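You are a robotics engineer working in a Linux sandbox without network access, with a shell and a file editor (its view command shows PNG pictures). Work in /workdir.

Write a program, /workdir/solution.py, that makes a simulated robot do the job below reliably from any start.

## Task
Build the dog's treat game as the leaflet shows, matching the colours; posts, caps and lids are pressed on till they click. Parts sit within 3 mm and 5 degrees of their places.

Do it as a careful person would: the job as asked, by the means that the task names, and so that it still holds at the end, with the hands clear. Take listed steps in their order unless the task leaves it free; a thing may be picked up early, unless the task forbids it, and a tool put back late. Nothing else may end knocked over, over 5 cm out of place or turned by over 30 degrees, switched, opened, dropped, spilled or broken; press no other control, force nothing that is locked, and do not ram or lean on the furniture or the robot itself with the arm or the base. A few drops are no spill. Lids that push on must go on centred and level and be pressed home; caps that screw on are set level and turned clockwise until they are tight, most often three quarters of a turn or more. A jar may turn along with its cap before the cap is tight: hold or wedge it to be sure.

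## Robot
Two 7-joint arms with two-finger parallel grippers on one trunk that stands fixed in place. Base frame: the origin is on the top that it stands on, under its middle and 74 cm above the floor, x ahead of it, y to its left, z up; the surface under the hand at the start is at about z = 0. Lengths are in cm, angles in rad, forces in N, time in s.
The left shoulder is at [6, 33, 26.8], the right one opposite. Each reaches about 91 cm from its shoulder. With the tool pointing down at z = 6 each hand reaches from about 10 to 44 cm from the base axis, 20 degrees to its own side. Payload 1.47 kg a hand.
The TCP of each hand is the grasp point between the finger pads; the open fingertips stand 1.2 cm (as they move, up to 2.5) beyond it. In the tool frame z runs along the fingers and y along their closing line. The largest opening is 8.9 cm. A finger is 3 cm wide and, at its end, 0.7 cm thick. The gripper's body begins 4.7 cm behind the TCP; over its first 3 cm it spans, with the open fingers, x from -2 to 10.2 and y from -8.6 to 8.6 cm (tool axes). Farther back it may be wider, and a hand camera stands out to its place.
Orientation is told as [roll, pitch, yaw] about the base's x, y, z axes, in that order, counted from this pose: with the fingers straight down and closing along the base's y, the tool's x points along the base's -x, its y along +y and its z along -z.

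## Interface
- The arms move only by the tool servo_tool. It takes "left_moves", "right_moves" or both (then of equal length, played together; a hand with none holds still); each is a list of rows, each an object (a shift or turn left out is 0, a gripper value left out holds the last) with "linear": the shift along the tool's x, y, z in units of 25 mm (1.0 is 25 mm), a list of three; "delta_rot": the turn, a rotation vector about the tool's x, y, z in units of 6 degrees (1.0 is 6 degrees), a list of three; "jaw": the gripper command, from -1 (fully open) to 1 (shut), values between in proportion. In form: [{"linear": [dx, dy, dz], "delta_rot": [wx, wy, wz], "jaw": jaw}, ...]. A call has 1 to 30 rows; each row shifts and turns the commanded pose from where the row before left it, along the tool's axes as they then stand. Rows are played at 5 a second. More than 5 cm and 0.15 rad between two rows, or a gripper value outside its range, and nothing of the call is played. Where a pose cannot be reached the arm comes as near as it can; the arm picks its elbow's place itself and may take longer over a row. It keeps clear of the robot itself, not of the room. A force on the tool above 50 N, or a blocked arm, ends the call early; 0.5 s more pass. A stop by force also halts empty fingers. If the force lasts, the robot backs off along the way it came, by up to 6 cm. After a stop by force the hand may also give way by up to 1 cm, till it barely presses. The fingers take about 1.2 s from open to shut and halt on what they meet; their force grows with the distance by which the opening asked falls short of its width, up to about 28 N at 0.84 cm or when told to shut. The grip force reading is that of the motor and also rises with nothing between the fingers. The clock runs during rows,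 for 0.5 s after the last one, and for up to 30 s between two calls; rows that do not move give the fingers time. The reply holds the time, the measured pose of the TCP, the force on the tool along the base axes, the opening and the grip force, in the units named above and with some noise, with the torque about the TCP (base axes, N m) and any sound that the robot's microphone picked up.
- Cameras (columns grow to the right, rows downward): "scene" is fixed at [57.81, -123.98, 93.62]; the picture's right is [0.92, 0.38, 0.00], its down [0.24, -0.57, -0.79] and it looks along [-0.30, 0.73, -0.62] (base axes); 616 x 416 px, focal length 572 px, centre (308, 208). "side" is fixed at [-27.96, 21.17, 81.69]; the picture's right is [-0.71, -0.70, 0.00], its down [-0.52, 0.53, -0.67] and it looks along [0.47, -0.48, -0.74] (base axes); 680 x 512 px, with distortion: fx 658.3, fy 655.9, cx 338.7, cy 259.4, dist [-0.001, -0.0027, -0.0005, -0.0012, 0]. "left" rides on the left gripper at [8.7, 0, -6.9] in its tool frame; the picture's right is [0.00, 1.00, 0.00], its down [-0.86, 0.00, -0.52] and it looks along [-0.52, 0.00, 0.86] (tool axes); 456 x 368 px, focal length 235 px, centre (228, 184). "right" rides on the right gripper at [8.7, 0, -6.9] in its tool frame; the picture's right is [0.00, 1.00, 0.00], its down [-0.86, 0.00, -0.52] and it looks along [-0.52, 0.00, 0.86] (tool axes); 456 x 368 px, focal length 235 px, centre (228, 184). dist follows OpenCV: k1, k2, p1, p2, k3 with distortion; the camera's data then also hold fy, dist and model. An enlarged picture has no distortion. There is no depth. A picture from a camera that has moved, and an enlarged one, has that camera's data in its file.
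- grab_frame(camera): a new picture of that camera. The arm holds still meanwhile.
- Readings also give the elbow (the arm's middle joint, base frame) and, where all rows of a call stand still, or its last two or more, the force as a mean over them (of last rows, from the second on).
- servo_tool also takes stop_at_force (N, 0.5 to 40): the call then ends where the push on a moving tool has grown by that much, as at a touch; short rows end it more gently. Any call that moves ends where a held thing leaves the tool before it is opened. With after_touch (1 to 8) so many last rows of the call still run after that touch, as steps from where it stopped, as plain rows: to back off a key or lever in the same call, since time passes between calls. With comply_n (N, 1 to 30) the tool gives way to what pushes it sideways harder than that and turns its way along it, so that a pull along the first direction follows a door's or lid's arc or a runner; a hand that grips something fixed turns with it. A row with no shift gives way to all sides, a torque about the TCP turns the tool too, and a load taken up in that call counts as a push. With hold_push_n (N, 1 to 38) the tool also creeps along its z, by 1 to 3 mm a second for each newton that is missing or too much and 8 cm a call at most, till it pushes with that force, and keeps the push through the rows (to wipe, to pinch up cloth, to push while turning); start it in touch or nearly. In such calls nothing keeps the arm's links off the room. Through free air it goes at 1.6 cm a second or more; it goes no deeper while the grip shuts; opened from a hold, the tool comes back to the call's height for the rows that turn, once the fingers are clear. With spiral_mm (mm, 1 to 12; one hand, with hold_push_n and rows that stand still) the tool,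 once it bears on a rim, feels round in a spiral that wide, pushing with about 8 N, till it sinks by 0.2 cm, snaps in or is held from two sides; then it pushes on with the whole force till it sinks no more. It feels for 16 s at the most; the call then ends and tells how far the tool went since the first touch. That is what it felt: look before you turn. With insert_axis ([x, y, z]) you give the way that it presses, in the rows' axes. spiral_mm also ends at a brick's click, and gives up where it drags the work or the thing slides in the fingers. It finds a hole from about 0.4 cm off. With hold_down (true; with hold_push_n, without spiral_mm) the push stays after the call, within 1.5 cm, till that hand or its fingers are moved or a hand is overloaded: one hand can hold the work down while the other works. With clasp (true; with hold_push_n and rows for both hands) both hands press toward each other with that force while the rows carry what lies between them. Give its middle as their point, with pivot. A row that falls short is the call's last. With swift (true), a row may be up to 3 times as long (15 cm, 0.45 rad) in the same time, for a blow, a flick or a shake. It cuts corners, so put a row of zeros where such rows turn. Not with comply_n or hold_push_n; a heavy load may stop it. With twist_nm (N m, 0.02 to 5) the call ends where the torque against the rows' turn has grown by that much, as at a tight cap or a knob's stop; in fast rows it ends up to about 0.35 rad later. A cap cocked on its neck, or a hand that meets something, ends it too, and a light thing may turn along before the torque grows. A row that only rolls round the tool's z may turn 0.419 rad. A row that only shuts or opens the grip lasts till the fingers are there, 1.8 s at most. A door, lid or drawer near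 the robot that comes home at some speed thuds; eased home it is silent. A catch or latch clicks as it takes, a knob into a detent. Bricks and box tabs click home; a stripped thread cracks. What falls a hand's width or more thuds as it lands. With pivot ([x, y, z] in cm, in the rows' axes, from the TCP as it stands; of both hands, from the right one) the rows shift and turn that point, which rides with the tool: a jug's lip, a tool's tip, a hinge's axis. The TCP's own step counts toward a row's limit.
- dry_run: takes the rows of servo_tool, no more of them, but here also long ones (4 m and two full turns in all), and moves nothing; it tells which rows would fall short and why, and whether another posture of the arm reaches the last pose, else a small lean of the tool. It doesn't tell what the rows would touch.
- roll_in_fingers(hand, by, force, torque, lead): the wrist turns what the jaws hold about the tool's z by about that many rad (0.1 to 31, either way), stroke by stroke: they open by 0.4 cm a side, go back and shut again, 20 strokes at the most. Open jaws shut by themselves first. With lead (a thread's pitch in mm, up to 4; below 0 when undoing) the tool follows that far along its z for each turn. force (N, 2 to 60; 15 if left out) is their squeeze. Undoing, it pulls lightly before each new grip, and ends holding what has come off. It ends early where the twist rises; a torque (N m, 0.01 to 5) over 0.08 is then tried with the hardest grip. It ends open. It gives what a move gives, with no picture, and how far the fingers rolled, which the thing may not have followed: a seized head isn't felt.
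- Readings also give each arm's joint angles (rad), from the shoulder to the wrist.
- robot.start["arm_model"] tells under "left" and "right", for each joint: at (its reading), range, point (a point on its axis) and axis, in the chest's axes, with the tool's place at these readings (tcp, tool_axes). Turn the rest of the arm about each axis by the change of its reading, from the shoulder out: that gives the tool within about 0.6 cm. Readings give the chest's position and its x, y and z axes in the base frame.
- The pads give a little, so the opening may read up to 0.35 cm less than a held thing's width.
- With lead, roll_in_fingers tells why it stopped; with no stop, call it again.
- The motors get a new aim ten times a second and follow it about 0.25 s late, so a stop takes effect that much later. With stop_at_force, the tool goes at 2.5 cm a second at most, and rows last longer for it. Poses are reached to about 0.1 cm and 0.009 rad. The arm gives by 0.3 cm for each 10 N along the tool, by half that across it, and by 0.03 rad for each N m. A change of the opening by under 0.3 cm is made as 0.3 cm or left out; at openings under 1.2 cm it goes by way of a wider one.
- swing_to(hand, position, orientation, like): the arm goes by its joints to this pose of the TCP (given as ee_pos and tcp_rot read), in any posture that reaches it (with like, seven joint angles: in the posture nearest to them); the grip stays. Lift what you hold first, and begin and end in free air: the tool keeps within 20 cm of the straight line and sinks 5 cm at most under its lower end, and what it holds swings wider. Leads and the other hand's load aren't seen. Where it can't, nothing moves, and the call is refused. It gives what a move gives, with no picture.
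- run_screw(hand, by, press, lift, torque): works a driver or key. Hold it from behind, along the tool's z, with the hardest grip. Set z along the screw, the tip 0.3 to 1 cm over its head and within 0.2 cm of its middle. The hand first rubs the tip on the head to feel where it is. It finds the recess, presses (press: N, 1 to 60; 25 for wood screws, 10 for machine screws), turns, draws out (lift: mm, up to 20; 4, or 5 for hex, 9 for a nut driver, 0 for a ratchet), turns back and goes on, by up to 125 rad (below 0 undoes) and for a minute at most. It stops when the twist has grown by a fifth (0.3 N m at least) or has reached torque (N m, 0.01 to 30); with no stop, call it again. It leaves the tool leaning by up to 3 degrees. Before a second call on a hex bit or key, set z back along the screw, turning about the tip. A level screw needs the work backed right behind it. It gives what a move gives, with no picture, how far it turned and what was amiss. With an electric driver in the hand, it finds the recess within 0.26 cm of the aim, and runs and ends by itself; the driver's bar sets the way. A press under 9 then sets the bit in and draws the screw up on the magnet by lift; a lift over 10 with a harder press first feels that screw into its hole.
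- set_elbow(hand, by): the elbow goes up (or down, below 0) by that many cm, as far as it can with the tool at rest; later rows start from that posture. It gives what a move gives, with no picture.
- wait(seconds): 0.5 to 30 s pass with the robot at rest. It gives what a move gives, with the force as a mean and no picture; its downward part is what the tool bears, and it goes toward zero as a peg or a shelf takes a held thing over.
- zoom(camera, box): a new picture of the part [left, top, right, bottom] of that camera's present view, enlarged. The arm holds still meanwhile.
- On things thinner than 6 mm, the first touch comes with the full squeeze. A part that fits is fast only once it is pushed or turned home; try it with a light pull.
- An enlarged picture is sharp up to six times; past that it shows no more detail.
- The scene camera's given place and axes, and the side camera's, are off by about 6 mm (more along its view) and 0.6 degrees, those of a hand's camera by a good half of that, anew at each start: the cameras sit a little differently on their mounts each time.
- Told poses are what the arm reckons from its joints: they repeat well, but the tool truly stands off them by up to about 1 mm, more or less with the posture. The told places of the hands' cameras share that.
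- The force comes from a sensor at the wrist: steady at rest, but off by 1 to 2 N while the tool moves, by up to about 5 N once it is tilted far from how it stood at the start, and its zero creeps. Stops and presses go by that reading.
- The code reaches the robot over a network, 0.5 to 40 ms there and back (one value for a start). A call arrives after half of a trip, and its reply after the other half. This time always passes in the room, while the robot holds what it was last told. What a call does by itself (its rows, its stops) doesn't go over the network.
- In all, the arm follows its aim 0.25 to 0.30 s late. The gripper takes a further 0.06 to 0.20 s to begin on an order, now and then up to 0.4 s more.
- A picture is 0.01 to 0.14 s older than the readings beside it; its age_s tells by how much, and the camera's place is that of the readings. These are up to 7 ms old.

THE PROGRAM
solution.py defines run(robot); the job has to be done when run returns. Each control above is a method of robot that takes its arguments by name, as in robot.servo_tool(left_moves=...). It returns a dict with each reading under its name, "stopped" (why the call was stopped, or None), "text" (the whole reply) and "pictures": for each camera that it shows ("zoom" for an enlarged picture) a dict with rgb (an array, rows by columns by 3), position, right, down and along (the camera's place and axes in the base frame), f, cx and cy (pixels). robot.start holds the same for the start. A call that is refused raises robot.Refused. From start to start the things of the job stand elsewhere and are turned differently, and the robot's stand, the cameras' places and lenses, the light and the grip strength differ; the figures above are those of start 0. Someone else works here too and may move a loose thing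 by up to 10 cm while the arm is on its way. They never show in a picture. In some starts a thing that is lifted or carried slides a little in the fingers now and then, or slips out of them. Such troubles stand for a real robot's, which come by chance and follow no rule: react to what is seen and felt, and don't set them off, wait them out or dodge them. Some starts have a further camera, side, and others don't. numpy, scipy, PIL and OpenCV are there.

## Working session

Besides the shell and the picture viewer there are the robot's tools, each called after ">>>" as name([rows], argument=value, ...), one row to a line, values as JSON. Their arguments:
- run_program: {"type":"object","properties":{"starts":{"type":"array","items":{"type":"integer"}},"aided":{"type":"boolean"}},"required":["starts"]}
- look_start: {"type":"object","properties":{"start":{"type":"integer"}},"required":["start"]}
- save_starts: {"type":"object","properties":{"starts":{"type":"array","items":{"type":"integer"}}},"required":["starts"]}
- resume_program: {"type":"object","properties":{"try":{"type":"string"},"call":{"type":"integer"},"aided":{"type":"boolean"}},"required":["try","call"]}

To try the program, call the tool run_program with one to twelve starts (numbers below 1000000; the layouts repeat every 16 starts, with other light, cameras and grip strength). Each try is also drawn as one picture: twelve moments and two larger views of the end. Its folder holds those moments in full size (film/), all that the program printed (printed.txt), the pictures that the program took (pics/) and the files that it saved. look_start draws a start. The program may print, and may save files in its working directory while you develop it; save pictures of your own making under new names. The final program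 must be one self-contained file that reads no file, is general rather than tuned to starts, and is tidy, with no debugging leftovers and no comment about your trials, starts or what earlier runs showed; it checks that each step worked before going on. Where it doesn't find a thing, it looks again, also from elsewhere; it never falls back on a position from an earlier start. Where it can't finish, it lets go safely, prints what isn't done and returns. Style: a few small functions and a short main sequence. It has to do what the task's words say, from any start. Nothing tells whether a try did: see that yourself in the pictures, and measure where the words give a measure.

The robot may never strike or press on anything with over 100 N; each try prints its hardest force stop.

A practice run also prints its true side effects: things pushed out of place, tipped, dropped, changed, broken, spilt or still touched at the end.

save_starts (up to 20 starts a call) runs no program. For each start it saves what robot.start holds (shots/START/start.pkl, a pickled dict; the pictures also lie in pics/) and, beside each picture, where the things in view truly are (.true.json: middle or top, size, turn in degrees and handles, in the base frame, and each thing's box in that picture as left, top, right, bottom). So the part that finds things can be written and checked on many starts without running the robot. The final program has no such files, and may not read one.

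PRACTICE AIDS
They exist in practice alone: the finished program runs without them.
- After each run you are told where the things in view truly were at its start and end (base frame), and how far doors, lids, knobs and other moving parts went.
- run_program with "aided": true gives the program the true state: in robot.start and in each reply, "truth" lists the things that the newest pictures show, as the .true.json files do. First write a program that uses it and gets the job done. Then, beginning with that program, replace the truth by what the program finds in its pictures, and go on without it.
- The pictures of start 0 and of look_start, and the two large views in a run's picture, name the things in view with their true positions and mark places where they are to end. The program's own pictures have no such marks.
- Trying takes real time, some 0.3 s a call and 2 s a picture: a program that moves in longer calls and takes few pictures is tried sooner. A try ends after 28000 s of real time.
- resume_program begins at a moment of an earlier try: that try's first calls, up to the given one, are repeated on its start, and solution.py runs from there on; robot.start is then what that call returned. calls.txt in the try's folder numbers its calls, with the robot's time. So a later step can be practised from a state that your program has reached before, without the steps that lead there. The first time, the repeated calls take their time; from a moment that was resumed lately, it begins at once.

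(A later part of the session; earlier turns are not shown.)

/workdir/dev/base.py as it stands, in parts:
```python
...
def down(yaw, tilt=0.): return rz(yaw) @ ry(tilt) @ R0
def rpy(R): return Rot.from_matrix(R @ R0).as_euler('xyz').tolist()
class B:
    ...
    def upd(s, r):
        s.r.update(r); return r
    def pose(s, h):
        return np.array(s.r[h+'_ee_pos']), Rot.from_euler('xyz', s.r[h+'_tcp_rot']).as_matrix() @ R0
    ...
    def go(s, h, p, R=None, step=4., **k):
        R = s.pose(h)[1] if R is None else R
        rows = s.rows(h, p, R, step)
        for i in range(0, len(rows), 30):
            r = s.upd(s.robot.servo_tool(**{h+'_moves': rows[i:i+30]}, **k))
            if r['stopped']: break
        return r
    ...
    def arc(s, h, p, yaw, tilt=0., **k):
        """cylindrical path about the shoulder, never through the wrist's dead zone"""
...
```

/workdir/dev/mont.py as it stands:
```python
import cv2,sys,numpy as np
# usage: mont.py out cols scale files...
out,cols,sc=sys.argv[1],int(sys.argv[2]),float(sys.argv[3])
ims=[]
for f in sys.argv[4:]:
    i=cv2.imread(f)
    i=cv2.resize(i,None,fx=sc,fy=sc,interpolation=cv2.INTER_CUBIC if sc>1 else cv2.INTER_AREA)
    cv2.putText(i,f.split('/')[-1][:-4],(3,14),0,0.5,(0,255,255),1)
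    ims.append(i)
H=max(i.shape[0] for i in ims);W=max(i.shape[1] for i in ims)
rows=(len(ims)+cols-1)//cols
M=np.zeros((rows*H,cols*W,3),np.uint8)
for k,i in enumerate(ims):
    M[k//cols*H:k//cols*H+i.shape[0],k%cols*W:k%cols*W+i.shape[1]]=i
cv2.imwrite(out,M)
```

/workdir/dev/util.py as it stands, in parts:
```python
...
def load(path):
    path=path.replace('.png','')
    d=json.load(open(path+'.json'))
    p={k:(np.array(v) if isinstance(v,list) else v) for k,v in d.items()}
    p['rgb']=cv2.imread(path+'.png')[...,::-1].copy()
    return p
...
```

```bash
cd /workdir; cat $(ls -d runs/* | tail -1)/printed.txt | cut -c1-150 | head -75
```

```text
arc left [40 38 35] 1.57 err [-0.01 -0.02 -0.01] [0.08, -0.466, -0.173, 2.128, -0.075, 1.47, -1.641] [-2.4, 34.59, 55.31] None
arc right [ 35.2 -15.   29. ] -1.06 err [ 0.06 -0.13  0.22] [0.017, -0.52, 0.426, 2.295, 0.216, 1.332, -1.744] [-4.38, -30.98, 54.61] None
shift 0
0 [-0.1  0.2 -0.4] [-3.  0. -0.] [0.044, -0.417, 0.489, 2.546, 0.227, 0.986, -1.712]
1 [-0.1  0.3 -0.5] [-3.  0. -0.] [0.044, -0.417, 0.489, 2.545, 0.227, 0.986, -1.712]
2 [-0.1  0.3 -0.4] [-1.  0. -0.] [0.044, -0.417, 0.489, 2.546, 0.227, 0.986, -1.712]
3 [-0.1  0.3 -0.4] [-3.  0. -0.] [0.044, -0.417, 0.489, 2.546, 0.227, 0.986, -1.712]
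4 [ 1.   0.3 -0.5] [-1.  0. -0.] [0.044, -0.417, 0.49, 2.545, 0.227, 0.986, -1.71]
5 [ 0.9  0.4 -0.5] [-1.  0. -0.] [0.044, -0.417, 0.49, 2.545, 0.227, 0.986, -1.71]
6 [ 0.9  0.4 -0.5] [-3.  0. -0.] [0.044, -0.417, 0.49, 2.545, 0.227, 0.986, -1.71]
7 [ 0.9  0.4 -0.5] [-3.  0. -0.] [0.044, -0.417, 0.49, 2.545, 0.227, 0.986, -1.71]
8 [ 0.9  0.4 -0.5] [-3.  0. -0.] [0.044, -0.417, 0.49, 2.545, 0.227, 0.986, -1.71]
9 [ 1.7  0.4 -0.7] [-1.  0. -0.] [0.045, -0.417, 0.492, 2.545, 0.227, 0.984, -1.707]
10 [ 1.6  0.4 -0.7] [-1.  0. -0.] [0.045, -0.417, 0.492, 2.545, 0.227, 0.984, -1.707]
11 [ 1.6  0.4 -0.7] [-3.  0. -0.] [0.045, -0.417, 0.492, 2.545, 0.227, 0.984, -1.707]
12 [ 1.6  0.4 -0.7] [-1.  0. -0.] [0.045, -0.417, 0.492, 2.545, 0.227, 0.984, -1.707]
13 [ 1.6  0.4 -0.7] [-1.  0. -0.] [0.045, -0.417, 0.492, 2.545, 0.227, 0.984, -1.707]
14 [ 3.2  0.6 -0.6] [-1.  0. -0.] [0.047, -0.415, 0.494, 2.545, 0.229, 0.984, -1.705]
15 [ 3.2  0.6 -0.6] [-1.  0. -0.] [0.047, -0.415, 0.494, 2.545, 0.229, 0.984, -1.705]
16 [ 3.2  0.6 -0.6] [-3.  0. -0.] [0.047, -0.415, 0.494, 2.545, 0.229, 0.984, -1.705]
17 [ 3.2  0.6 -0.6] [-3.  0. -0.] [0.047, -0.415, 0.494, 2.545, 0.229, 0.984, -1.705]
18 [ 1.7  0.5 -0.6] [-1.  0. -0.] [0.045, -0.417, 0.492, 2.545, 0.227, 0.984, -1.707]
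19 [ 1.8  0.5 -0.6] [-3.  0. -0.] [0.045, -0.417, 0.492, 2.545, 0.227, 0.984, -1.707]
20 [ 1.8  0.5 -0.6] [-1.  0. -0.] [0.045, -0.417, 0.492, 2.545, 0.227, 0.984, -1.707]
21 [ 1.8  0.5 -0.6] [-1.  0. -0.] [0.045, -0.417, 0.492, 2.545, 0.227, 0.984, -1.707]
shift 1
0 [ 1.8  0.5 -0.6] [-1.  0. -0.] [0.045, -0.417, 0.492, 2.545, 0.227, 0.984, -1.707]
1 [ 1.8  0.5 -0.6] [-1.  0. -0.] [0.045, -0.417, 0.492, 2.545, 0.227, 0.984, -1.707]
2 [ 1.7  1.4 -0.2] [-1.  0. -0.] [0.044, -0.412, 0.492, 2.541, 0.225, 0.984, -1.707]
3 [ 1.7  1.4 -0.3] [-3.  0. -0.] [0.045, -0.412, 0.492, 2.541, 0.225, 0.984, -1.707]
4 [ 1.7  1.4 -0.3] [-1.  0. -0.] [0.045, -0.412, 0.492, 2.541, 0.225, 0.984, -1.707]
5 [ 1.7  1.4 -0.3] [-1.  0. -0.] [0.045, -0.412, 0.492, 2.541, 0.225, 0.984, -1.707]
6 [ 1.7  1.4 -0.3] [-1.  0. -0.] [0.045, -0.412, 0.492, 2.541, 0.225, 0.984, -1.707]
7 [ 1.5  2.3 -0.5] [-1.  0. -0.] [0.044, -0.408, 0.494, 2.539, 0.223, 0.983, -1.705]
8 [ 1.5  2.4 -0.5] [-1.  0. -0.] [0.044, -0.408, 0.494, 2.539, 0.223, 0.983, -1.705]
9 [ 1.5  2.4 -0.5] [-1.  0. -0.] [0.044, -0.408, 0.494, 2.539, 0.223, 0.983, -1.705]
10 [ 1.5  2.4 -0.5] [-1.  0. -0.] [0.044, -0.408, 0.494, 2.539, 0.223, 0.983, -1.705]
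11 [ 1.5  2.4 -0.5] [-1.  0. -0.] [0.044, -0.408, 0.494, 2.539, 0.223, 0.983, -1.705]
12 [ 1.4  3.6 -0.4] [-1.  0. -0.] [0.042, -0.405, 0.494, 2.536, 0.222, 0.981, -1.705]
13 [ 1.5  3.6 -0.4] [-1.  0. -0.] [0.042, -0.405, 0.494, 2.536, 0.222, 0.981, -1.705]
14 [ 1.5  3.6 -0.4] [-3.  0. -0.] [0.042, -0.405, 0.494, 2.536, 0.222, 0.981, -1.705]
15 [ 1.5  3.6 -0.4] [-1.  0. -0.] [0.042, -0.405, 0.494, 2.536, 0.222, 0.981, -1.705]
16 [ 1.5  3.6 -0.4] [-1.  0. -0.] [0.042, -0.405, 0.494, 2.536, 0.222, 0.981, -1.705]
17 [ 1.4  3.6 -0.4] [-1.  0. -0.] [0.042, -0.405, 0.494, 2.536, 0.222, 0.981, -1.705]
18 [ 1.5  3.6 -0.4] [-1.  0. -0.] [0.042, -0.405, 0.494, 2.536, 0.222, 0.981, -1.705]
19 [ 1.4  3.6 -0.4] [-1.  0. -0.] [0.042, -0.405, 0.494, 2.536, 0.222, 0.981, -1.705]
20 [ 1.6  2.5 -0.3] [-3.  0. -0.] [0.044, -0.408, 0.492, 2.539, 0.223, 0.983, -1.705]
21 [ 1.7  2.5 -0.3] [-1.  0. -0.] [0.044, -0.408, 0.492, 2.539, 0.223, 0.983, -1.705]
shift 2
0 [ 1.7  2.5 -0.3] [-1.  0. -0.] [0.044, -0.408, 0.492, 2.539, 0.223, 0.983, -1.705]
1 [ 1.7  2.5 -0.3] [-1.  0. -0.] [0.044, -0.408, 0.492, 2.539, 0.223, 0.983, -1.705]
2 [ 1.7  2.5 -0.3] [-1.  0. -0.] [0.044, -0.408, 0.492, 2.539, 0.223, 0.983, -1.705]
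3 [ 1.7  2.5 -0.3] [-1.  0. -0.] [0.044, -0.408, 0.492, 2.539, 0.223, 0.983, -1.705]
4 [1.8 2.6 0.9] [-1.  0. -0.] [0.044, -0.407, 0.494, 2.541, 0.223, 0.979, -1.705]
5 [1.8 2.6 0.8] [-3.  0. -0.] [0.044, -0.407, 0.494, 2.541, 0.223, 0.979, -1.705]
6 [1.7 2.5 0.8] [-1.  0. -0.] [0.044, -0.407, 0.494, 2.541, 0.223, 0.979, -1.705]
7 [1.7 2.5 0.8] [-1.  0. -0.] [0.044, -0.407, 0.494, 2.541, 0.223, 0.979, -1.705]
8 [1.7 2.5 0.8] [-1.  0. -0.] [0.044, -0.407, 0.494, 2.541, 0.223, 0.979, -1.705]
9 [1.8 2.5 1.7] [-3.  0. -0.] [0.044, -0.405, 0.494, 2.543, 0.223, 0.976, -1.705]
10 [1.7 2.5 1.7] [-3.  0. -0.] [0.044, -0.405, 0.494, 2.543, 0.223, 0.976, -1.705]
11 [1.7 2.5 1.7] [-3.  0. -0.] [0.044, -0.405, 0.494, 2.543, 0.223, 0.976, -1.705]
12 [1.7 2.5 1.7] [-3.  0. -0.] [0.044, -0.405, 0.494, 2.543, 0.223, 0.976, -1.705]
13 [1.7 2.5 1.7] [-3.  0. -0.] [0.044, -0.405, 0.494, 2.543, 0.223, 0.976, -1.705]
14 [1.7 2.2 2.8] [-3.  0. -0.] [0.044, -0.403, 0.496, 2.545, 0.223, 0.972, -1.703]
15 [1.7 2.2 2.7] [-3.  0. -0.] [0.044, -0.403, 0.494, 2.545, 0.223, 0.972, -1.703]
16 [1.7 2.2 2.7] [-3.  0. -0.] [0.044, -0.403, 0.494, 2.545, 0.223, 0.972, -1.703]
17 [1.7 2.2 2.7] [-3.  0. -0.] [0.044, -0.403, 0.494, 2.545, 0.223, 0.972, -1.703]
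18 [1.7 2.5 1.8] [-3.  0. -0.] [0.044, -0.405, 0.494, 2.543, 0.223, 0.976, -1.705]
19 [1.7 2.5 1.9] [-3.  0. -0.] [0.044, -0.405, 0.494, 2.543, 0.223, 0.976, -1.705]
20 [1.7 2.5 1.9] [-3.  0. -0.] [0.044, -0.405, 0.494, 2.543, 0.223, 0.976, -1.705]
21 [1.7 2.5 1.9] [-3.  0. -0.] [0.044, -0.405, 0.494, 2.543, 0.223, 0.976, -1.705]
turn 0
0 [1.7 2.5 1.9] [-3.  0. -0.] [0.044, -0.405, 0.494, 2.543, 0.223, 0.976, -1.705]
1 [1.7 2.5 1.9] [-3.  0. -0.] [0.044, -0.405, 0.494, 2.543, 0.223, 0.976, -1.705]
2 [1.7 2.5 1.9] [-3.  0. -0.] [0.044, -0.405, 0.494, 2.543, 0.223, 0.976, -1.705]
```

```bash
cd /workdir; cat > dev/e4.py <<'EOF'
def run(robot):
    b = B(robot); h='right'
    b.go('left', [46,-5,32]); b.arc('left', [40,38,35], np.pi/2)
    b.go(h,[7,-73,30]); by=np.radians(-60.7); R=down(by)
    b.arc(h,[35.2,-15,29],by)
    p=np.array([35.2,-15,18.]); b.go(h,p,R); p,R=b.pose(h)
    def show(k):
        q,Q=b.pose(h); print(k,np.round(R.T@(q-p)*10,1), np.round(Rot.from_matrix(R.T@Q).as_rotvec()*1000,0), b.r['right_joint angles'],b.r['time_s'])
    print('swing')
    for ax in range(2):
      for k in range(8):
        try:
            b.upd(robot.swing_to(hand=h,position=(p+R[:,ax]*0.02*k).tolist(),orientation=rpy(R),like=b.r['right_joint angles'])); show(k)
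        except robot.Refused as e: print(e)
    print(b.r['text'][-300:])
    print('park')
    def mm(x,y,z): return {'linear':[x/25,y/25,z/25]}
    def deg(x,y,z): return {'delta_rot':[x/6,y/6,z/6]}
    for ax in range(2):
      for k in range(8):
        w=np.array([0,2,0]) if ax==0 else np.array([2,0,0])
        b.upd(robot.servo_tool(right_moves=[deg(*w),mm(0,0,-6),deg(*-w),mm(0,0,6)])); show(k)
    print('z')
    for k in range(12):
        b.upd(robot.servo_tool(right_moves=[mm(0,0,1 if k<6 else -1)])); show(k)
    pic=robot.grab_frame(camera=h)['pictures'][h]; print({k:v for k,v in pic.items() if k!='rgb'})
EOF
cat dev/base.py dev/e4.py > solution.py
```

```text
(no output)
```

>>> run_program(starts=[0], aided=true)

```text
start 0: the program ran to its end; ended at 63 s after 51 calls; force stops 0; side effects: none; picture: runs/009_start0/film.png
truly, at the start (base frame, cm): treat game board middle [27.2, -27.0, 1.4], turned -91.0 degrees; green cup middle [33.1, -47.0, 2.3], turned 82.0 degrees; green cup middle [32.3, -54.8, 2.3], turned 71.0 degrees; green cup middle [23.0, -58.8, 2.3], turned 129.0 degrees; treat tube middle [22.1, -48.7, 5.0], turned -74.0 degrees; treat tube middle [8.7, -62.0, 5.0], turned -79.0 degrees; red post middle [11.9, 0.7, 6.0], turned -62.0 degrees; red post cap middle [26.6, 15.2, 1.0], turned -108.0 degrees; yellow post middle [22.6, 8.8, 6.0], turned -110.0 degrees; yellow post cap middle [21.0, 0.0, 1.0], turned -88.0 degrees; blue post middle [15.1, -4.7, 6.0], turned -101.0 degrees; blue post cap middle [40.0, -9.6, 1.0], turned -117.0 degrees; orange lid middle [30.3, -7.6, 0.8], turned 99.0 degrees; orange lid middle [45.2, -0.3, 0.8], turned 118.0 degrees; leaflet middle [61.7, -22.0, 13.3], turned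 -88.0 degrees
truly, at the end (base frame, cm): treat game board middle [27.2, -27.0, 1.4], turned -91.0 degrees; green cup middle [33.1, -47.0, 2.3], turned 82.0 degrees; green cup middle [32.3, -54.8, 2.3], turned 71.0 degrees; green cup middle [23.0, -58.8, 2.3], turned 129.0 degrees; treat tube middle [22.1, -48.7, 5.0], turned -74.0 degrees; treat tube middle [8.7, -62.0, 5.0], turned -79.0 degrees; red post middle [11.9, 0.7, 6.0], turned -62.0 degrees; red post cap middle [26.6, 15.2, 1.0], turned -108.0 degrees; yellow post middle [22.6, 8.8, 6.0], turned -110.0 degrees; yellow post cap middle [21.0, 0.0, 1.0], turned -88.0 degrees; blue post middle [15.1, -4.7, 6.0], turned -101.0 degrees; blue post cap middle [40.0, -9.6, 1.0], turned -117.0 degrees; orange lid middle [30.3, -7.6, 0.8], turned 99.0 degrees; orange lid middle [45.2, -0.3, 0.8], turned 118.0 degrees; leaflet middle [61.7, -22.0, 13.3], turned -88.0 degrees
 -2.  2.] [0.047, -0.415, 0.48, 2.545, 0.218, 0.986, -1.707] 35.3
3 [-0.9  1.1  0.2] [2. 1. 3.] [0.049, -0.412, 0.476, 2.543, 0.216, 0.99, -1.707] 36.7
4 [-1.1  0.8 -0.1] [0. 0. 3.] [0.052, -0.415, 0.473, 2.545, 0.215, 0.99, -1.705] 38.1
5 [-1.9  1.4  0.1] [-3.  3.  2.] [0.056, -0.414, 0.468, 2.545, 0.216, 0.984, -1.71] 39.5
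6 [-1.3  1.3 -0. ] [2. 3. 2.] [0.058, -0.41, 0.466, 2.541, 0.213, 0.99, -1.705] 40.9
7 [-2.1  1.3  0.3] [0. 0. 2.] [0.061, -0.41, 0.463, 2.543, 0.209, 0.988, -1.705] 42.2
0 [-1.7  1.6 -0.2] [2. 0. 0.] [0.065, -0.41, 0.461, 2.541, 0.208, 0.99, -1.703] 43.6
1 [-2.1  1.8 -0.2] [0. 0. 0.] [0.066, -0.408, 0.457, 2.541, 0.206, 0.986, -1.703] 45.0
2 [-1.8  1.8  0.1] [0. 0. 0.] [0.07, -0.408, 0.456, 2.543, 0.204, 0.986, -1.702] 46.3
3 [-2.1  2.3  0.5] [0. 0. 0.] [0.072, -0.403, 0.454, 2.541, 0.201, 0.984, -1.698] 47.7
4 [-2.   2.  -0.2] [ 3. -2.  0.] [0.073, -0.403, 0.452, 2.538, 0.199, 0.99, -1.696] 49.1
5 [-1.9  2.6 -0.1] [ 3. -2.  0.] [0.075, -0.4, 0.45, 2.536, 0.195, 0.99, -1.695] 50.5
6 [-1.8  2.6 -0.3] [ 5. -2.  0.] [0.077, -0.398, 0.449, 2.534, 0.194, 0.991, -1.693] 51.8
7 [-1.9  3.   0.2] [ 5. -2.  0.] [0.079, -0.396, 0.447, 2.534, 0.192, 0.988, -1.691] 53.2
z
0 [-2.1  3.   1.3] [ 5. -2.  0.] [0.08, -0.394, 0.447, 2.536, 0.192, 0.984, -1.691] 54.0
1 [-2.   3.2  2.3] [ 5. -2.  0.] [0.08, -0.393, 0.447, 2.539, 0.192, 0.981, -1.691] 54.8
2 [-2.3  3.1  3.5] [ 5. -2.  0.] [0.08, -0.391, 0.449, 2.541, 0.192, 0.977, -1.691] 55.5
3 [-2.2  3.   3.5] [ 5. -2.  0.] [0.08, -0.391, 0.449, 2.541, 0.192, 0.977, -1.691] 56.3
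4 [-1.9  2.9  4.7] [ 5. -2.  0.] [0.08, -0.389, 0.449, 2.543, 0.192, 0.974, -1.691] 57.1
5 [-2.   3.   5.7] [ 5. -2.  0.] [0.08, -0.387, 0.449, 2.545, 0.192, 0.969, -1.689] 57.9
6 [-2.   3.   5.6] [ 5. -2.  0.] [0.08, -0.387, 0.449, 2.545, 0.192, 0.97, -1.689] 58.6
7 [-1.9  2.7  3.7] [ 5. -2.  0.] [0.08, -0.391, 0.447, 2.541, 0.192, 0.976, -1.691] 59.4
8 [-1.9  3.1  2.8] [ 5. -2.  0.] [0.08, -0.393, 0.447, 2.539, 0.192, 0.979, -1.691] 60.2
9 [-2.1  3.   1.6] [ 5. -2.  0.] [0.08, -0.394, 0.445, 2.538, 0.192, 0.983, -1.691] 61.0
10 [-2.2  2.7  1.2] [ 5. -2.  0.] [0.08, -0.394, 0.445, 2.538, 0.192, 0.986, -1.691] 61.8
11 [-2.1  3.   0.6] [ 5. -2.  0.] [0.08, -0.396, 0.445, 2.536, 0.192, 0.986, -1.691] 62.5
{'position': array([31.3 , -7.49, 24.83]), 'right': array([ 0.874 ,  0.4859, -0.0113]), 'down': array([ 0.4194, -0.7423,  0.5226]), 'along': array([ 0.2456, -0.4614, -0.8526]), 'f': 234.7, 'cx': 228.0, 'cy': 184.0, 'age_s': 0.102}
```

```bash
cd /workdir; cat $(ls -d runs/* | tail -1)/printed.txt | cut -c1-150 | head -30
```

```text
arc left [40 38 35] 1.57 err [ 0.02 -0.03 -0.07] [0.08, -0.464, -0.169, 2.129, -0.079, 1.468, -1.635] [-2.4, 34.59, 55.31] None
arc right [ 35.2 -15.   29. ] -1.06 err [ 0.06 -0.09  0.07] [0.044, -0.511, 0.407, 2.297, 0.204, 1.325, -1.728] [-4.19, -31.41, 54.7] None
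swing
0 [-0.9  0.  -0.5] [-1. -0.  0.] [0.04, -0.424, 0.487, 2.548, 0.227, 0.99, -1.716] 19.6
1 [-0.9  0.1 -0.5] [-1. -0.  0.] [0.04, -0.424, 0.487, 2.548, 0.227, 0.99, -1.716] 20.4
2 [ 0.1  0.2 -0.3] [-1. -0.  0.] [0.04, -0.424, 0.489, 2.548, 0.227, 0.99, -1.714] 21.1
3 [ 0.1  0.3 -0.3] [-1. -0.  0.] [0.04, -0.424, 0.489, 2.548, 0.227, 0.99, -1.714] 21.9
4 [ 0.1  0.3 -0.3] [-1. -0.  0.] [0.04, -0.424, 0.489, 2.548, 0.227, 0.99, -1.714] 22.7
5 [ 0.1  0.2 -0.3] [-1. -0.  0.] [0.04, -0.424, 0.489, 2.548, 0.227, 0.99, -1.714] 23.5
6 [ 0.1  0.3 -0.3] [-1. -0.  0.] [0.04, -0.424, 0.489, 2.548, 0.227, 0.99, -1.714] 24.2
7 [ 1.3  0.1 -0.2] [-1. -0.  0.] [0.042, -0.422, 0.49, 2.546, 0.227, 0.99, -1.71] 25.0
0 [-0.9  0.3 -0.2] [-1. -0.  0.] [0.04, -0.424, 0.485, 2.548, 0.225, 0.99, -1.716] 25.8
1 [-0.7  0.3 -0.3] [-1. -0.  0.] [0.04, -0.424, 0.487, 2.548, 0.225, 0.99, -1.716] 26.6
2 [-0.7  0.3 -0.3] [-1. -0.  0.] [0.04, -0.424, 0.487, 2.548, 0.225, 0.99, -1.716] 27.3
3 [-0.7  0.3 -0.2] [-1. -0.  0.] [0.04, -0.424, 0.487, 2.548, 0.225, 0.99, -1.716] 28.1
4 [-0.7  0.3 -0.3] [-1. -0.  0.] [0.04, -0.424, 0.487, 2.548, 0.225, 0.99, -1.716] 28.9
5 [-0.9  1.  -0.2] [-1. -0.  0.] [0.038, -0.419, 0.487, 2.545, 0.223, 0.988, -1.714] 29.7
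6 [-0.9  1.  -0.2] [-1. -0.  0.] [0.038, -0.419, 0.487, 2.545, 0.223, 0.988, -1.714] 30.4
7 [-0.9  1.  -0.2] [-1. -0.  0.] [0.038, -0.419, 0.487, 2.545, 0.223, 0.988, -1.714] 31.2
3, 0.1, -0.1]
right_moment: [-0.01, -0.05, 0.0]
right_finger_gap: 8.89
right_grasp_force: 0.0
right_joint angles: [0.038, -0.419, 0.487, 2.545, 0.223, 0.988, -1.714]
right_elbow: [-1.79, -30.79, 55.51]
chest position: [-0.0, 0.0, 26.82]
chest axes: [[1.0, 0.0, 0.0], [0.0, 1.0, 0.0], [0.0, 0.0, 1.0]]
park
0 [-0.8  0.9 -0. ] [0. 0. 0.] [0.042, -0.417, 0.485, 2.545, 0.222, 0.99, -1.712] 32.6
1 [-1.   1.3 -0.3] [-3.  5.  2.] [0.045, -0.417, 0.478, 2.545, 0.225, 0.988, -1.714] 34.0
```

```bash
cd /workdir; python3 - <<'EOF'
import pickle, numpy as np
d=pickle.load(open('shots/0/start.pkl','rb'))
print(d.keys())
for h in ('right','left'):
    for k,v in d['arm_model'][h].items(): print(h,k,v)
print(d['text'][-1500:])
EOF
python3 dev/mont.py dev/a.png 2 1.2 shots/3/pics/000_scene.png shots/3/pics/000_side.png shots/19/pics/000_scene.png shots/35/pics/000_scene.png; cat dev/m5.py
```

```text
dict_keys(['stopped', 'text', 'time_s', 'left_ee_pos', 'left_tcp_rot', 'left_force', 'left_moment', 'left_finger_gap', 'left_grasp_force', 'left_joint angles', 'left_elbow', 'right_ee_pos', 'right_tcp_rot', 'right_force', 'right_moment', 'right_finger_gap', 'right_grasp_force', 'right_joint angles', 'right_elbow', 'chest position', 'chest axes', 'pictures', 'arm_model'])
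right at [-1.51721, -0.25133, -0.02985, 2.21046, -0.0075, 1.18159, 1.59855]
right range [[-3.05433, 3.05433], [-2.02458, 2.05949], [-3.05433, 3.05433], [-0.05236, 3.15905], [-3.05433, 3.05433], [-1.65806, 3.10669], [-3.05433, 3.05433]]
right point [[6.0, -33.0, 0.0], [6.0, -33.0, 0.0], [5.61, -25.72, 28.38], [5.73, -30.81, 29.69], [6.62, -65.43, 23.89], [6.62, -65.43, 23.89], [6.84, -73.03, 14.19]]
right axis [[0.0, 0.0, 1.0], [0.9986, 0.0535, 0.0], [-0.0133, 0.2483, 0.9686], [0.9997, 0.0247, 0.0074], [0.0256, -0.9251, -0.3787], [0.9996, 0.0275, 0.0004], [0.0004, -0.0007, -1.0]]
right slides [False, False, False, False, False, False, False]
right tcp [6.84, -73.04, -0.79]
right tool_axes [[-1.0, 0.0002, -0.0004], [0.0002, 1.0, -0.0007], [0.0004, -0.0007, -1.0]]
left at [0.59935, 0.27873, 0.18082, 1.70414, -0.05306, 1.16413, -2.34677]
left range [[-3.05433, 3.05433], [-2.02458, 2.05949], [-3.05433, 3.05433], [-0.05236, 3.15905], [-3.05433, 3.05433], [-1.65806, 3.10669], [-3.05433, 3.05433]]
left point [[6.0, 33.0, 0.0], [6.0, 33.0, 0.0], [12.66, 28.45, 28.17], [16.22, 24.87, 26.75], [40.7, 0.54, 20.29], [40.7, 0.54, 20.29], [46.02, -4.88, 10.58]]
left axis [[0.0, 0.0, -1.0], [0.564, 0.8257, 0.0], [-0.2272, 0.1552, -0.9614], [0.6976, 0.7148, -0.0495], [-0.6433, 0.6552, 0.3961], [0.7133, 0.7008, -0.0008], [0.001, 0.0001, 1.0]]
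left slides [False, False, False, False, False, False, False]
left tcp [46.0, -4.89, -4.4]
left tool_axes [[-1.0, -0.0005, 0.001], [-0.0005, 1.0, -0.0001], [-0.001, -0.0001, -1.0]]
time_s: 0.0
left_ee_pos: [46.01, -4.87, 22.4]
left_tcp_rot: [0.0, 0.002, 0.001]
left_force: [0.0, 0.0, 0.0]
left_moment: [0.0, 0.0, 0.0]
left_finger_gap: 8.89
left_grasp_force: 0.2
left_joint angles: [0.599, 0.279, 0.182, 1.703, -0.052, 1.164, -2.347]
left_elbow: [16.21, 24.9, 53.62]
right_ee_pos: [6.89, -73.05, 26.02]
right_tcp_rot: [0.0, 0.0, 0.0]
right_force: [0.0, 0.0, 0.0]
right_moment: [0.0, 0.0, 0.0]
right_finger_gap: 8.89
right_grasp_force: 0.1
right_joint angles: [-1.517, -0.251, -0.03, 2.21, -0.007, 1.182, 1.599]
right_elbow: [5.69, -30.8, 56.51]
chest position: [-0.0, 0.0, 26.82]
chest axes: [[1.0, 0.0004, 0.0], [-0.0004, 1.0, 0.0], [0.0, 0.0, 1.0]]
exec(open('dev/m2.py').read().split('views=')[0])
def board(d):
    sp,ys,fo,fi,L,W,z0,z1,zf=d
    m=[]
    for c,x in (('red',-sp),('yellow',0),('blue',sp)):
        m.append((box(x-fo,x+fo,ys-fo,ys+fo,zf,zf),c,1)); m.append((box(x-fi,x+fi,ys-fi,ys+fi,zf,zf),c,-1))
    m.append((box(-L,L,-W,W,z0,z1),'wood',1))
    return m
d0=np.array([9.6,4,2.2,1.56,14.5,8.5,0,2.7,2.7])
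T0=frame([27.24,-27.07,0],np.radians(-90.7))
views=[View(load(f)) for f in Z[:6]+Wd]
views=[v for v in views if v.f>240 or sum(len(a[0]) for a in outline(B,T0,v))>330]
def build(x): return board(x[9:]),frame([x[0],x[1],0],x[2]),twist(x[3:9])
x0=np.r_[27.2,-27,np.radians(-91),-.35,0,-.35,np.zeros(3),d0]
x,rr,obs=refine(views,build,x0,np.r_[1,1,.1,.4,.4,.4,.01,.01,.01,np.full(9,.3)],reaches=(1,0.6,0.3,0.2),verbose=True)
print(x[:2],np.degrees(x[2]),x[3:6],np.degrees(x[6:9]),x[9:])
m,T,fix=build(x); np.save('dev/fix0.npy',fix)
for v in views:
    v.T=v.told@fix
    y,rr,_=refine([v],lambda y:(m,T@twist(y),None),np.zeros(6),np.array([1,1,1,.05,.05,.05]),reaches=(.4,.2,.1))
    print(v.told[:3,3],y[:3]*10,np.degrees(y[3:]),len(rr),round(np.median(abs(rr))*10,3))
cv2.imwrite('dev/a.png',np.hstack([draw(views[14],m,T),draw(views[20],m,T)]))
```

View /workdir/dev/a.png

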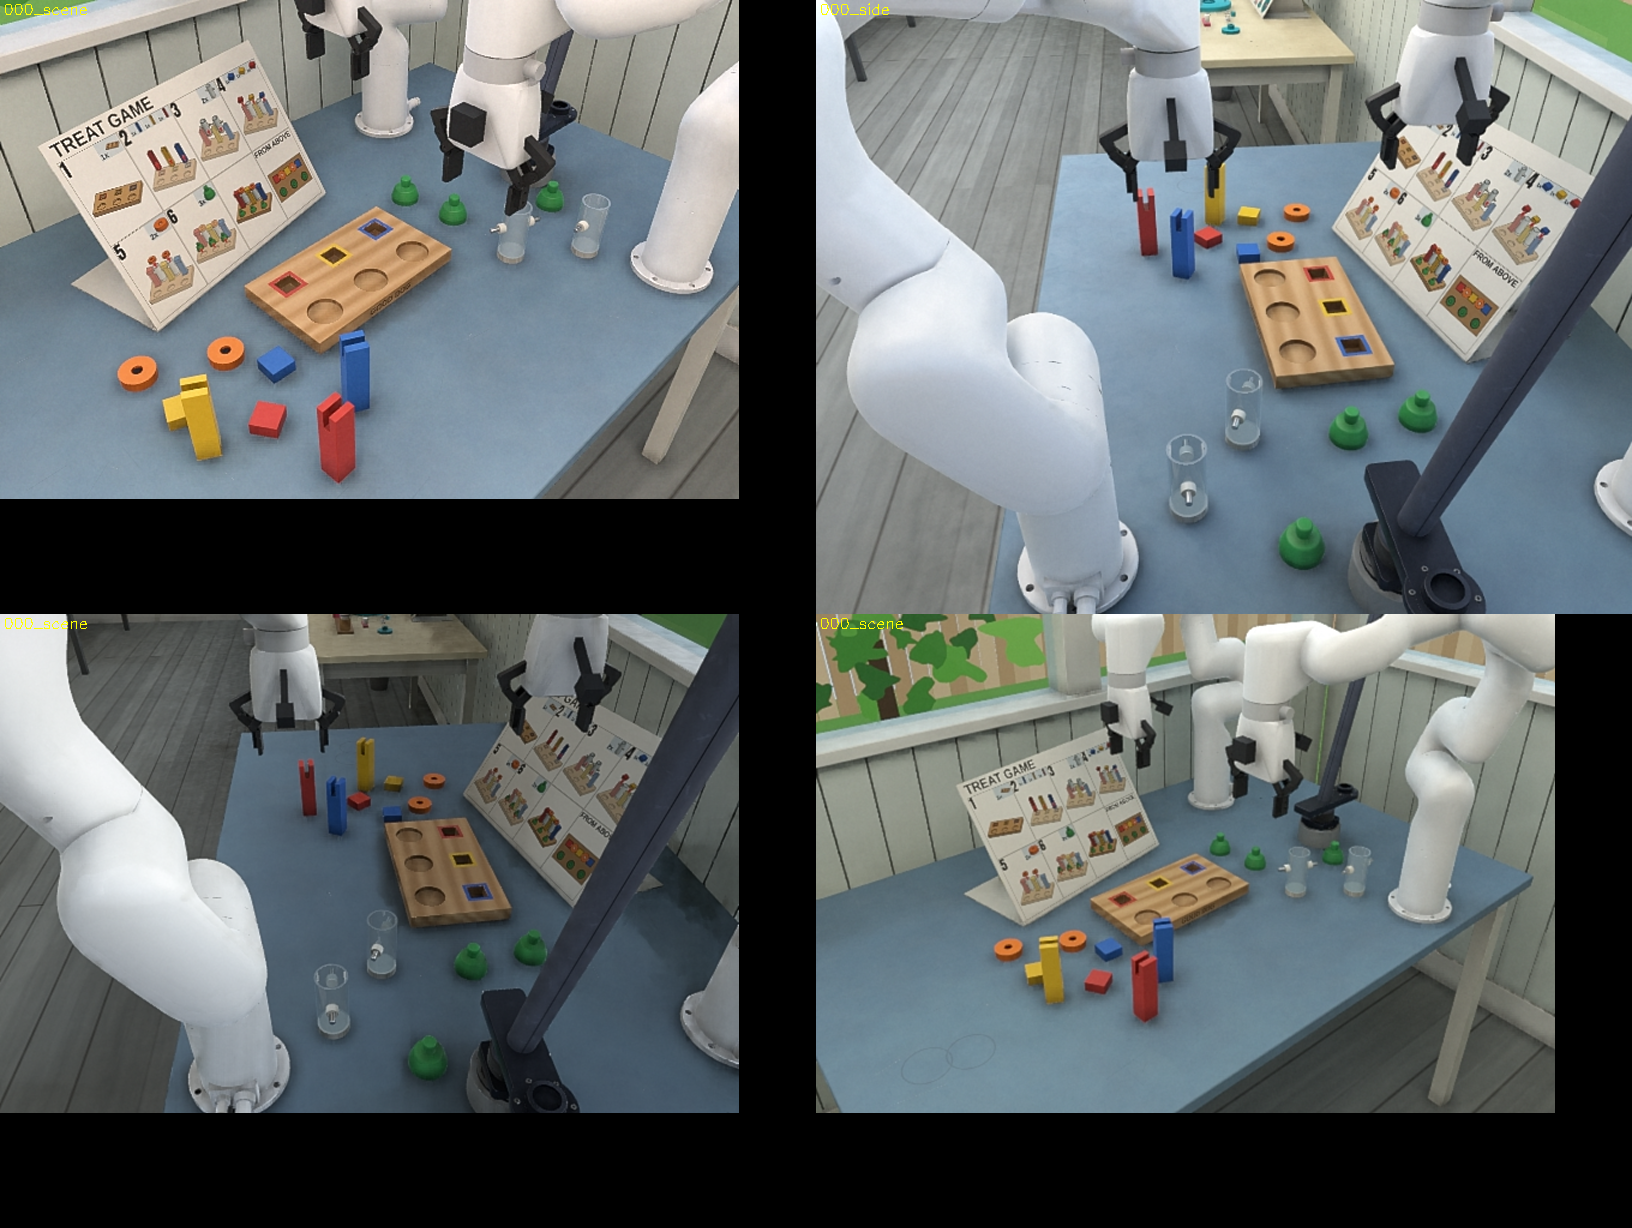

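```bash
mkdir -p /workdir/src; cd /workdir; cat > src/a_geometry.py <<'EOF'
"""Builds the dog's treat game: posts, tubes, caps, lids and cups, in the leaflet's order.

Lengths are in cm, angles in rad. A pose is a 4 x 4 matrix.
"""
from dataclasses import dataclass, field
from itertools import product

import cv2
import numpy as np
from numpy.linalg import inv, norm
from scipy.optimize import least_squares
from scipy.spatial.transform import Rotation


# ---------------------------------------------------------------- geometry

def pose(position=(0, 0, 0), turn=(0, 0, 0)):
    """The pose with this position and this rotation vector."""
    T = np.eye(4)
    T[:3, :3], T[:3, 3] = Rotation.from_rotvec(turn).as_matrix(), position
    return T


def shift(x=0., y=0., z=0.):
    return pose((x, y, z))


def turn(x=0., y=0., z=0.):
    return pose(turn=(x, y, z))


def turn_of(T):
    return Rotation.from_matrix(T[:3, :3]).as_rotvec()


def moved(T, points):
    return np.asarray(points) @ T[:3, :3].T + T[:3, 3]


def wrap(angle):
    return (angle + np.pi) % (2 * np.pi) - np.pi


def box(xs, ys, zs):
    return np.array(list(product(xs, ys, zs)), float)


def lathe(*rings, n=36):
    """Points on circles about z, each given as (radius, height)."""
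    a = np.arange(n) * 2 * np.pi / n
    return np.vstack([np.c_[r * np.cos(a), r * np.sin(a), np.full(n, z)] for r, z in rings])


def hand_pose(position, heading, tilt=0.):
    """Fingers down, the camera's side toward heading; tilt leans the fingers that way."""
    return pose(position, (0, 0, heading)) @ turn(x=np.pi) @ turn(y=tilt)

EOF
cat > src/d_arm.py <<'EOF'

# ---------------------------------------------------------------- the arms

class Trouble(Exception):
    """A step did not work; it may be tried again after a new look."""


def rows_along(poses, step, bend=0.14):
    """Rows of servo_tool that lead through the poses, none longer than step and bend."""
    rows = []
    for a, b in zip(poses, poses[1:]):
        change = inv(a) @ b
        way, angle = change[:3, 3], turn_of(change)
        n = int(max(norm(way) / step, norm(angle) / bend)) + 1
        rows += [{'linear': (way @ turn(*angle * i / n)[:3, :3] / n / 2.5).tolist(),
                  'delta_rot': (angle / n / np.radians(6)).tolist()} for i in range(n)]
    return rows


class Arm:
    def __init__(self, robot, side):
        self.robot, self.side = robot, side
        self.sign = 1 if side == 'left' else -1
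        self.shoulder = np.array(robot.start['arm_model'][side]['point'][0]) * (1, 1, 0)
        self.clicks = 0
        self.read(robot.start)
        self.camera = robot.start['pictures'][side]
        self.mount = inv(self.pose) @ camera_pose(self.camera)
        self.mount_error = None

    def read(self, reply):
        def reading(name):
            return np.array(reply[f'{self.side}_{name}'])
        self.pose = pose(reading('ee_pos'), Rotation.from_euler('xyz', reading('tcp_rot')).as_rotvec()) @ turn(y=np.pi)
        self.gap, self.force = reading('finger_gap'), reading('force')
        self.joints, self.elbow = reading('joint angles'), reading('elbow')
        self.clicks += 'snap' in reply['text']
        return reply['stopped']

    def play(self, rows, **options):
        """Plays the rows; returns why they were cut short, if they were."""
        for i in range(0, len(rows), 30):
            stopped = self.read(self.robot.servo_tool(**{self.side + '_moves': rows[i:i + 30]}, **options))
            if stopped:
                return stopped

    def move(self, *poses, step=3.5, **options):
        return self.play(rows_along([self.pose, *poses], step), **options)

    def grip(self, gap):
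        self.play([{'jaw': float(np.clip(1 - 2 * gap / 8.9, -1, 1))}])

    def polar(self, T):
        """Radius, azimuth and height about the shoulder; the wrist's twist; the fingers' lean."""
        x, y, z = T[:3, 3] - self.shoulder
        azimuth = np.arctan2(y, x)
        R = turn(z=-azimuth) @ T @ turn(x=np.pi)
        axis = np.cross((0, 0, 1), R[:3, 2])
        lean = axis * np.arccos(np.clip(R[2, 2], -1, 1)) / max(norm(axis), 1e-9)
        return np.r_[np.hypot(x, y), azimuth, z, turn_of(turn(*-lean) @ R)[2], lean[:2]]

    def from_polar(self, radius, azimuth, z, twist=0., lean_x=0., lean_y=0.):
        return (pose(self.shoulder, (0, 0, azimuth)) @ pose((radius, 0, z), (lean_x, lean_y, 0))
                @ turn(z=twist) @ turn(x=np.pi))

    def arc(self, start, goal, height, n=12):
        """Poses that lead up to height, round the shoulder and down to goal."""
        a, b = self.polar(start), self.polar(goal)
        if start is self.pose:
            wound = self.sign * self.joints[6]
            a[3] = wound + wrap(a[3] - wound)
        a[2], b[2] = max(a[2], height), max(b[2], height)
        return [self.from_polar(*v) for v in np.linspace(a, b, n)] + [goal]

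    def travel(self, goal, height=32.):
        stopped = self.move(*self.arc(self.pose, goal, height))
        if stopped:
            raise Trouble(stopped)

    def reaches(self, poses):
        rows = rows_along([self.pose, *poses], step=100, bend=3)
        return 'every row is in reach' in self.robot.dry_run(**{self.side + '_moves': rows})['text']

    def raise_elbow(self):
        self.read(self.robot.set_elbow(hand=self.side, by=30))

    def park(self):
        self.travel(self.from_polar(28, 0.25 * self.sign, 45), height=42)

EOF
cat > dev/e5.py <<'EOF'
def camera_pose(p):
    T=np.eye(4); T[:3,:3]=Rotation.from_matrix(np.array([p['right'],p['down'],p['along']]).T).as_matrix(); T[:3,3]=p['position']; return T
def run(robot):
    arms=[Arm(robot,s) for s in ('left','right')]
    def st(a,w): print(w,a.side,np.round(a.polar(a.pose),2),a.joints,a.elbow)
    for a in arms: a.move(shift(z=max(0,42-a.pose[2,3]))@a.pose); a.grip(0)
    for a in arms:
        a.travel(a.from_polar(33,0,45,0,0,-0.54),42); st(a,'lookout'); a.raise_elbow(); st(a,'elbow')
    tr={}
    for c in ('left','right','scene','side'):
        if c in robot.start['pictures']:
            r=robot.grab_frame(camera=c)
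            for t in r['truth']: tr[t['name']]=t
    for a in arms: a.park(); st(a,'park')
    for c in ('scene','side'):
        if c in robot.start['pictures']: robot.grab_frame(camera=c)
    t=tr['treat game board']; B=pose([*t['centre'][:2],0],(0,0,np.radians(t['yaw'])))
    last=None
    for x,y in ((28,-4),(-28,-4),(0,0)):
        p=moved(B,(x,y,0)); a=min(arms,key=lambda a:abs(norm(p-a.shoulder)-38))
        if last and last is not a: last.park()
        last=a
        r,az=a.polar(pose(p))[:2]
        a.travel(a.from_polar(np.clip(r-10,24,62),az,36,0,0,-0.45),36); st(a,'survey'); robot.grab_frame(camera=a.side)
    a.raise_elbow(); st(a,'elbow')
    for tw,z in ((-1.5,22),(0,18),(1.5,22)):
        g=a.from_polar(r,az,z,tw)
        a.travel(g,24); st(a,'calib'); robot.grab_frame(camera=a.side); robot.zoom(camera=a.side,box=[114,20,342,204])
    a.raise_elbow(); st(a,'elbow')
EOF
cat src/a_geometry.py src/d_arm.py dev/e5.py > solution.py
```

```text
(no output)
```

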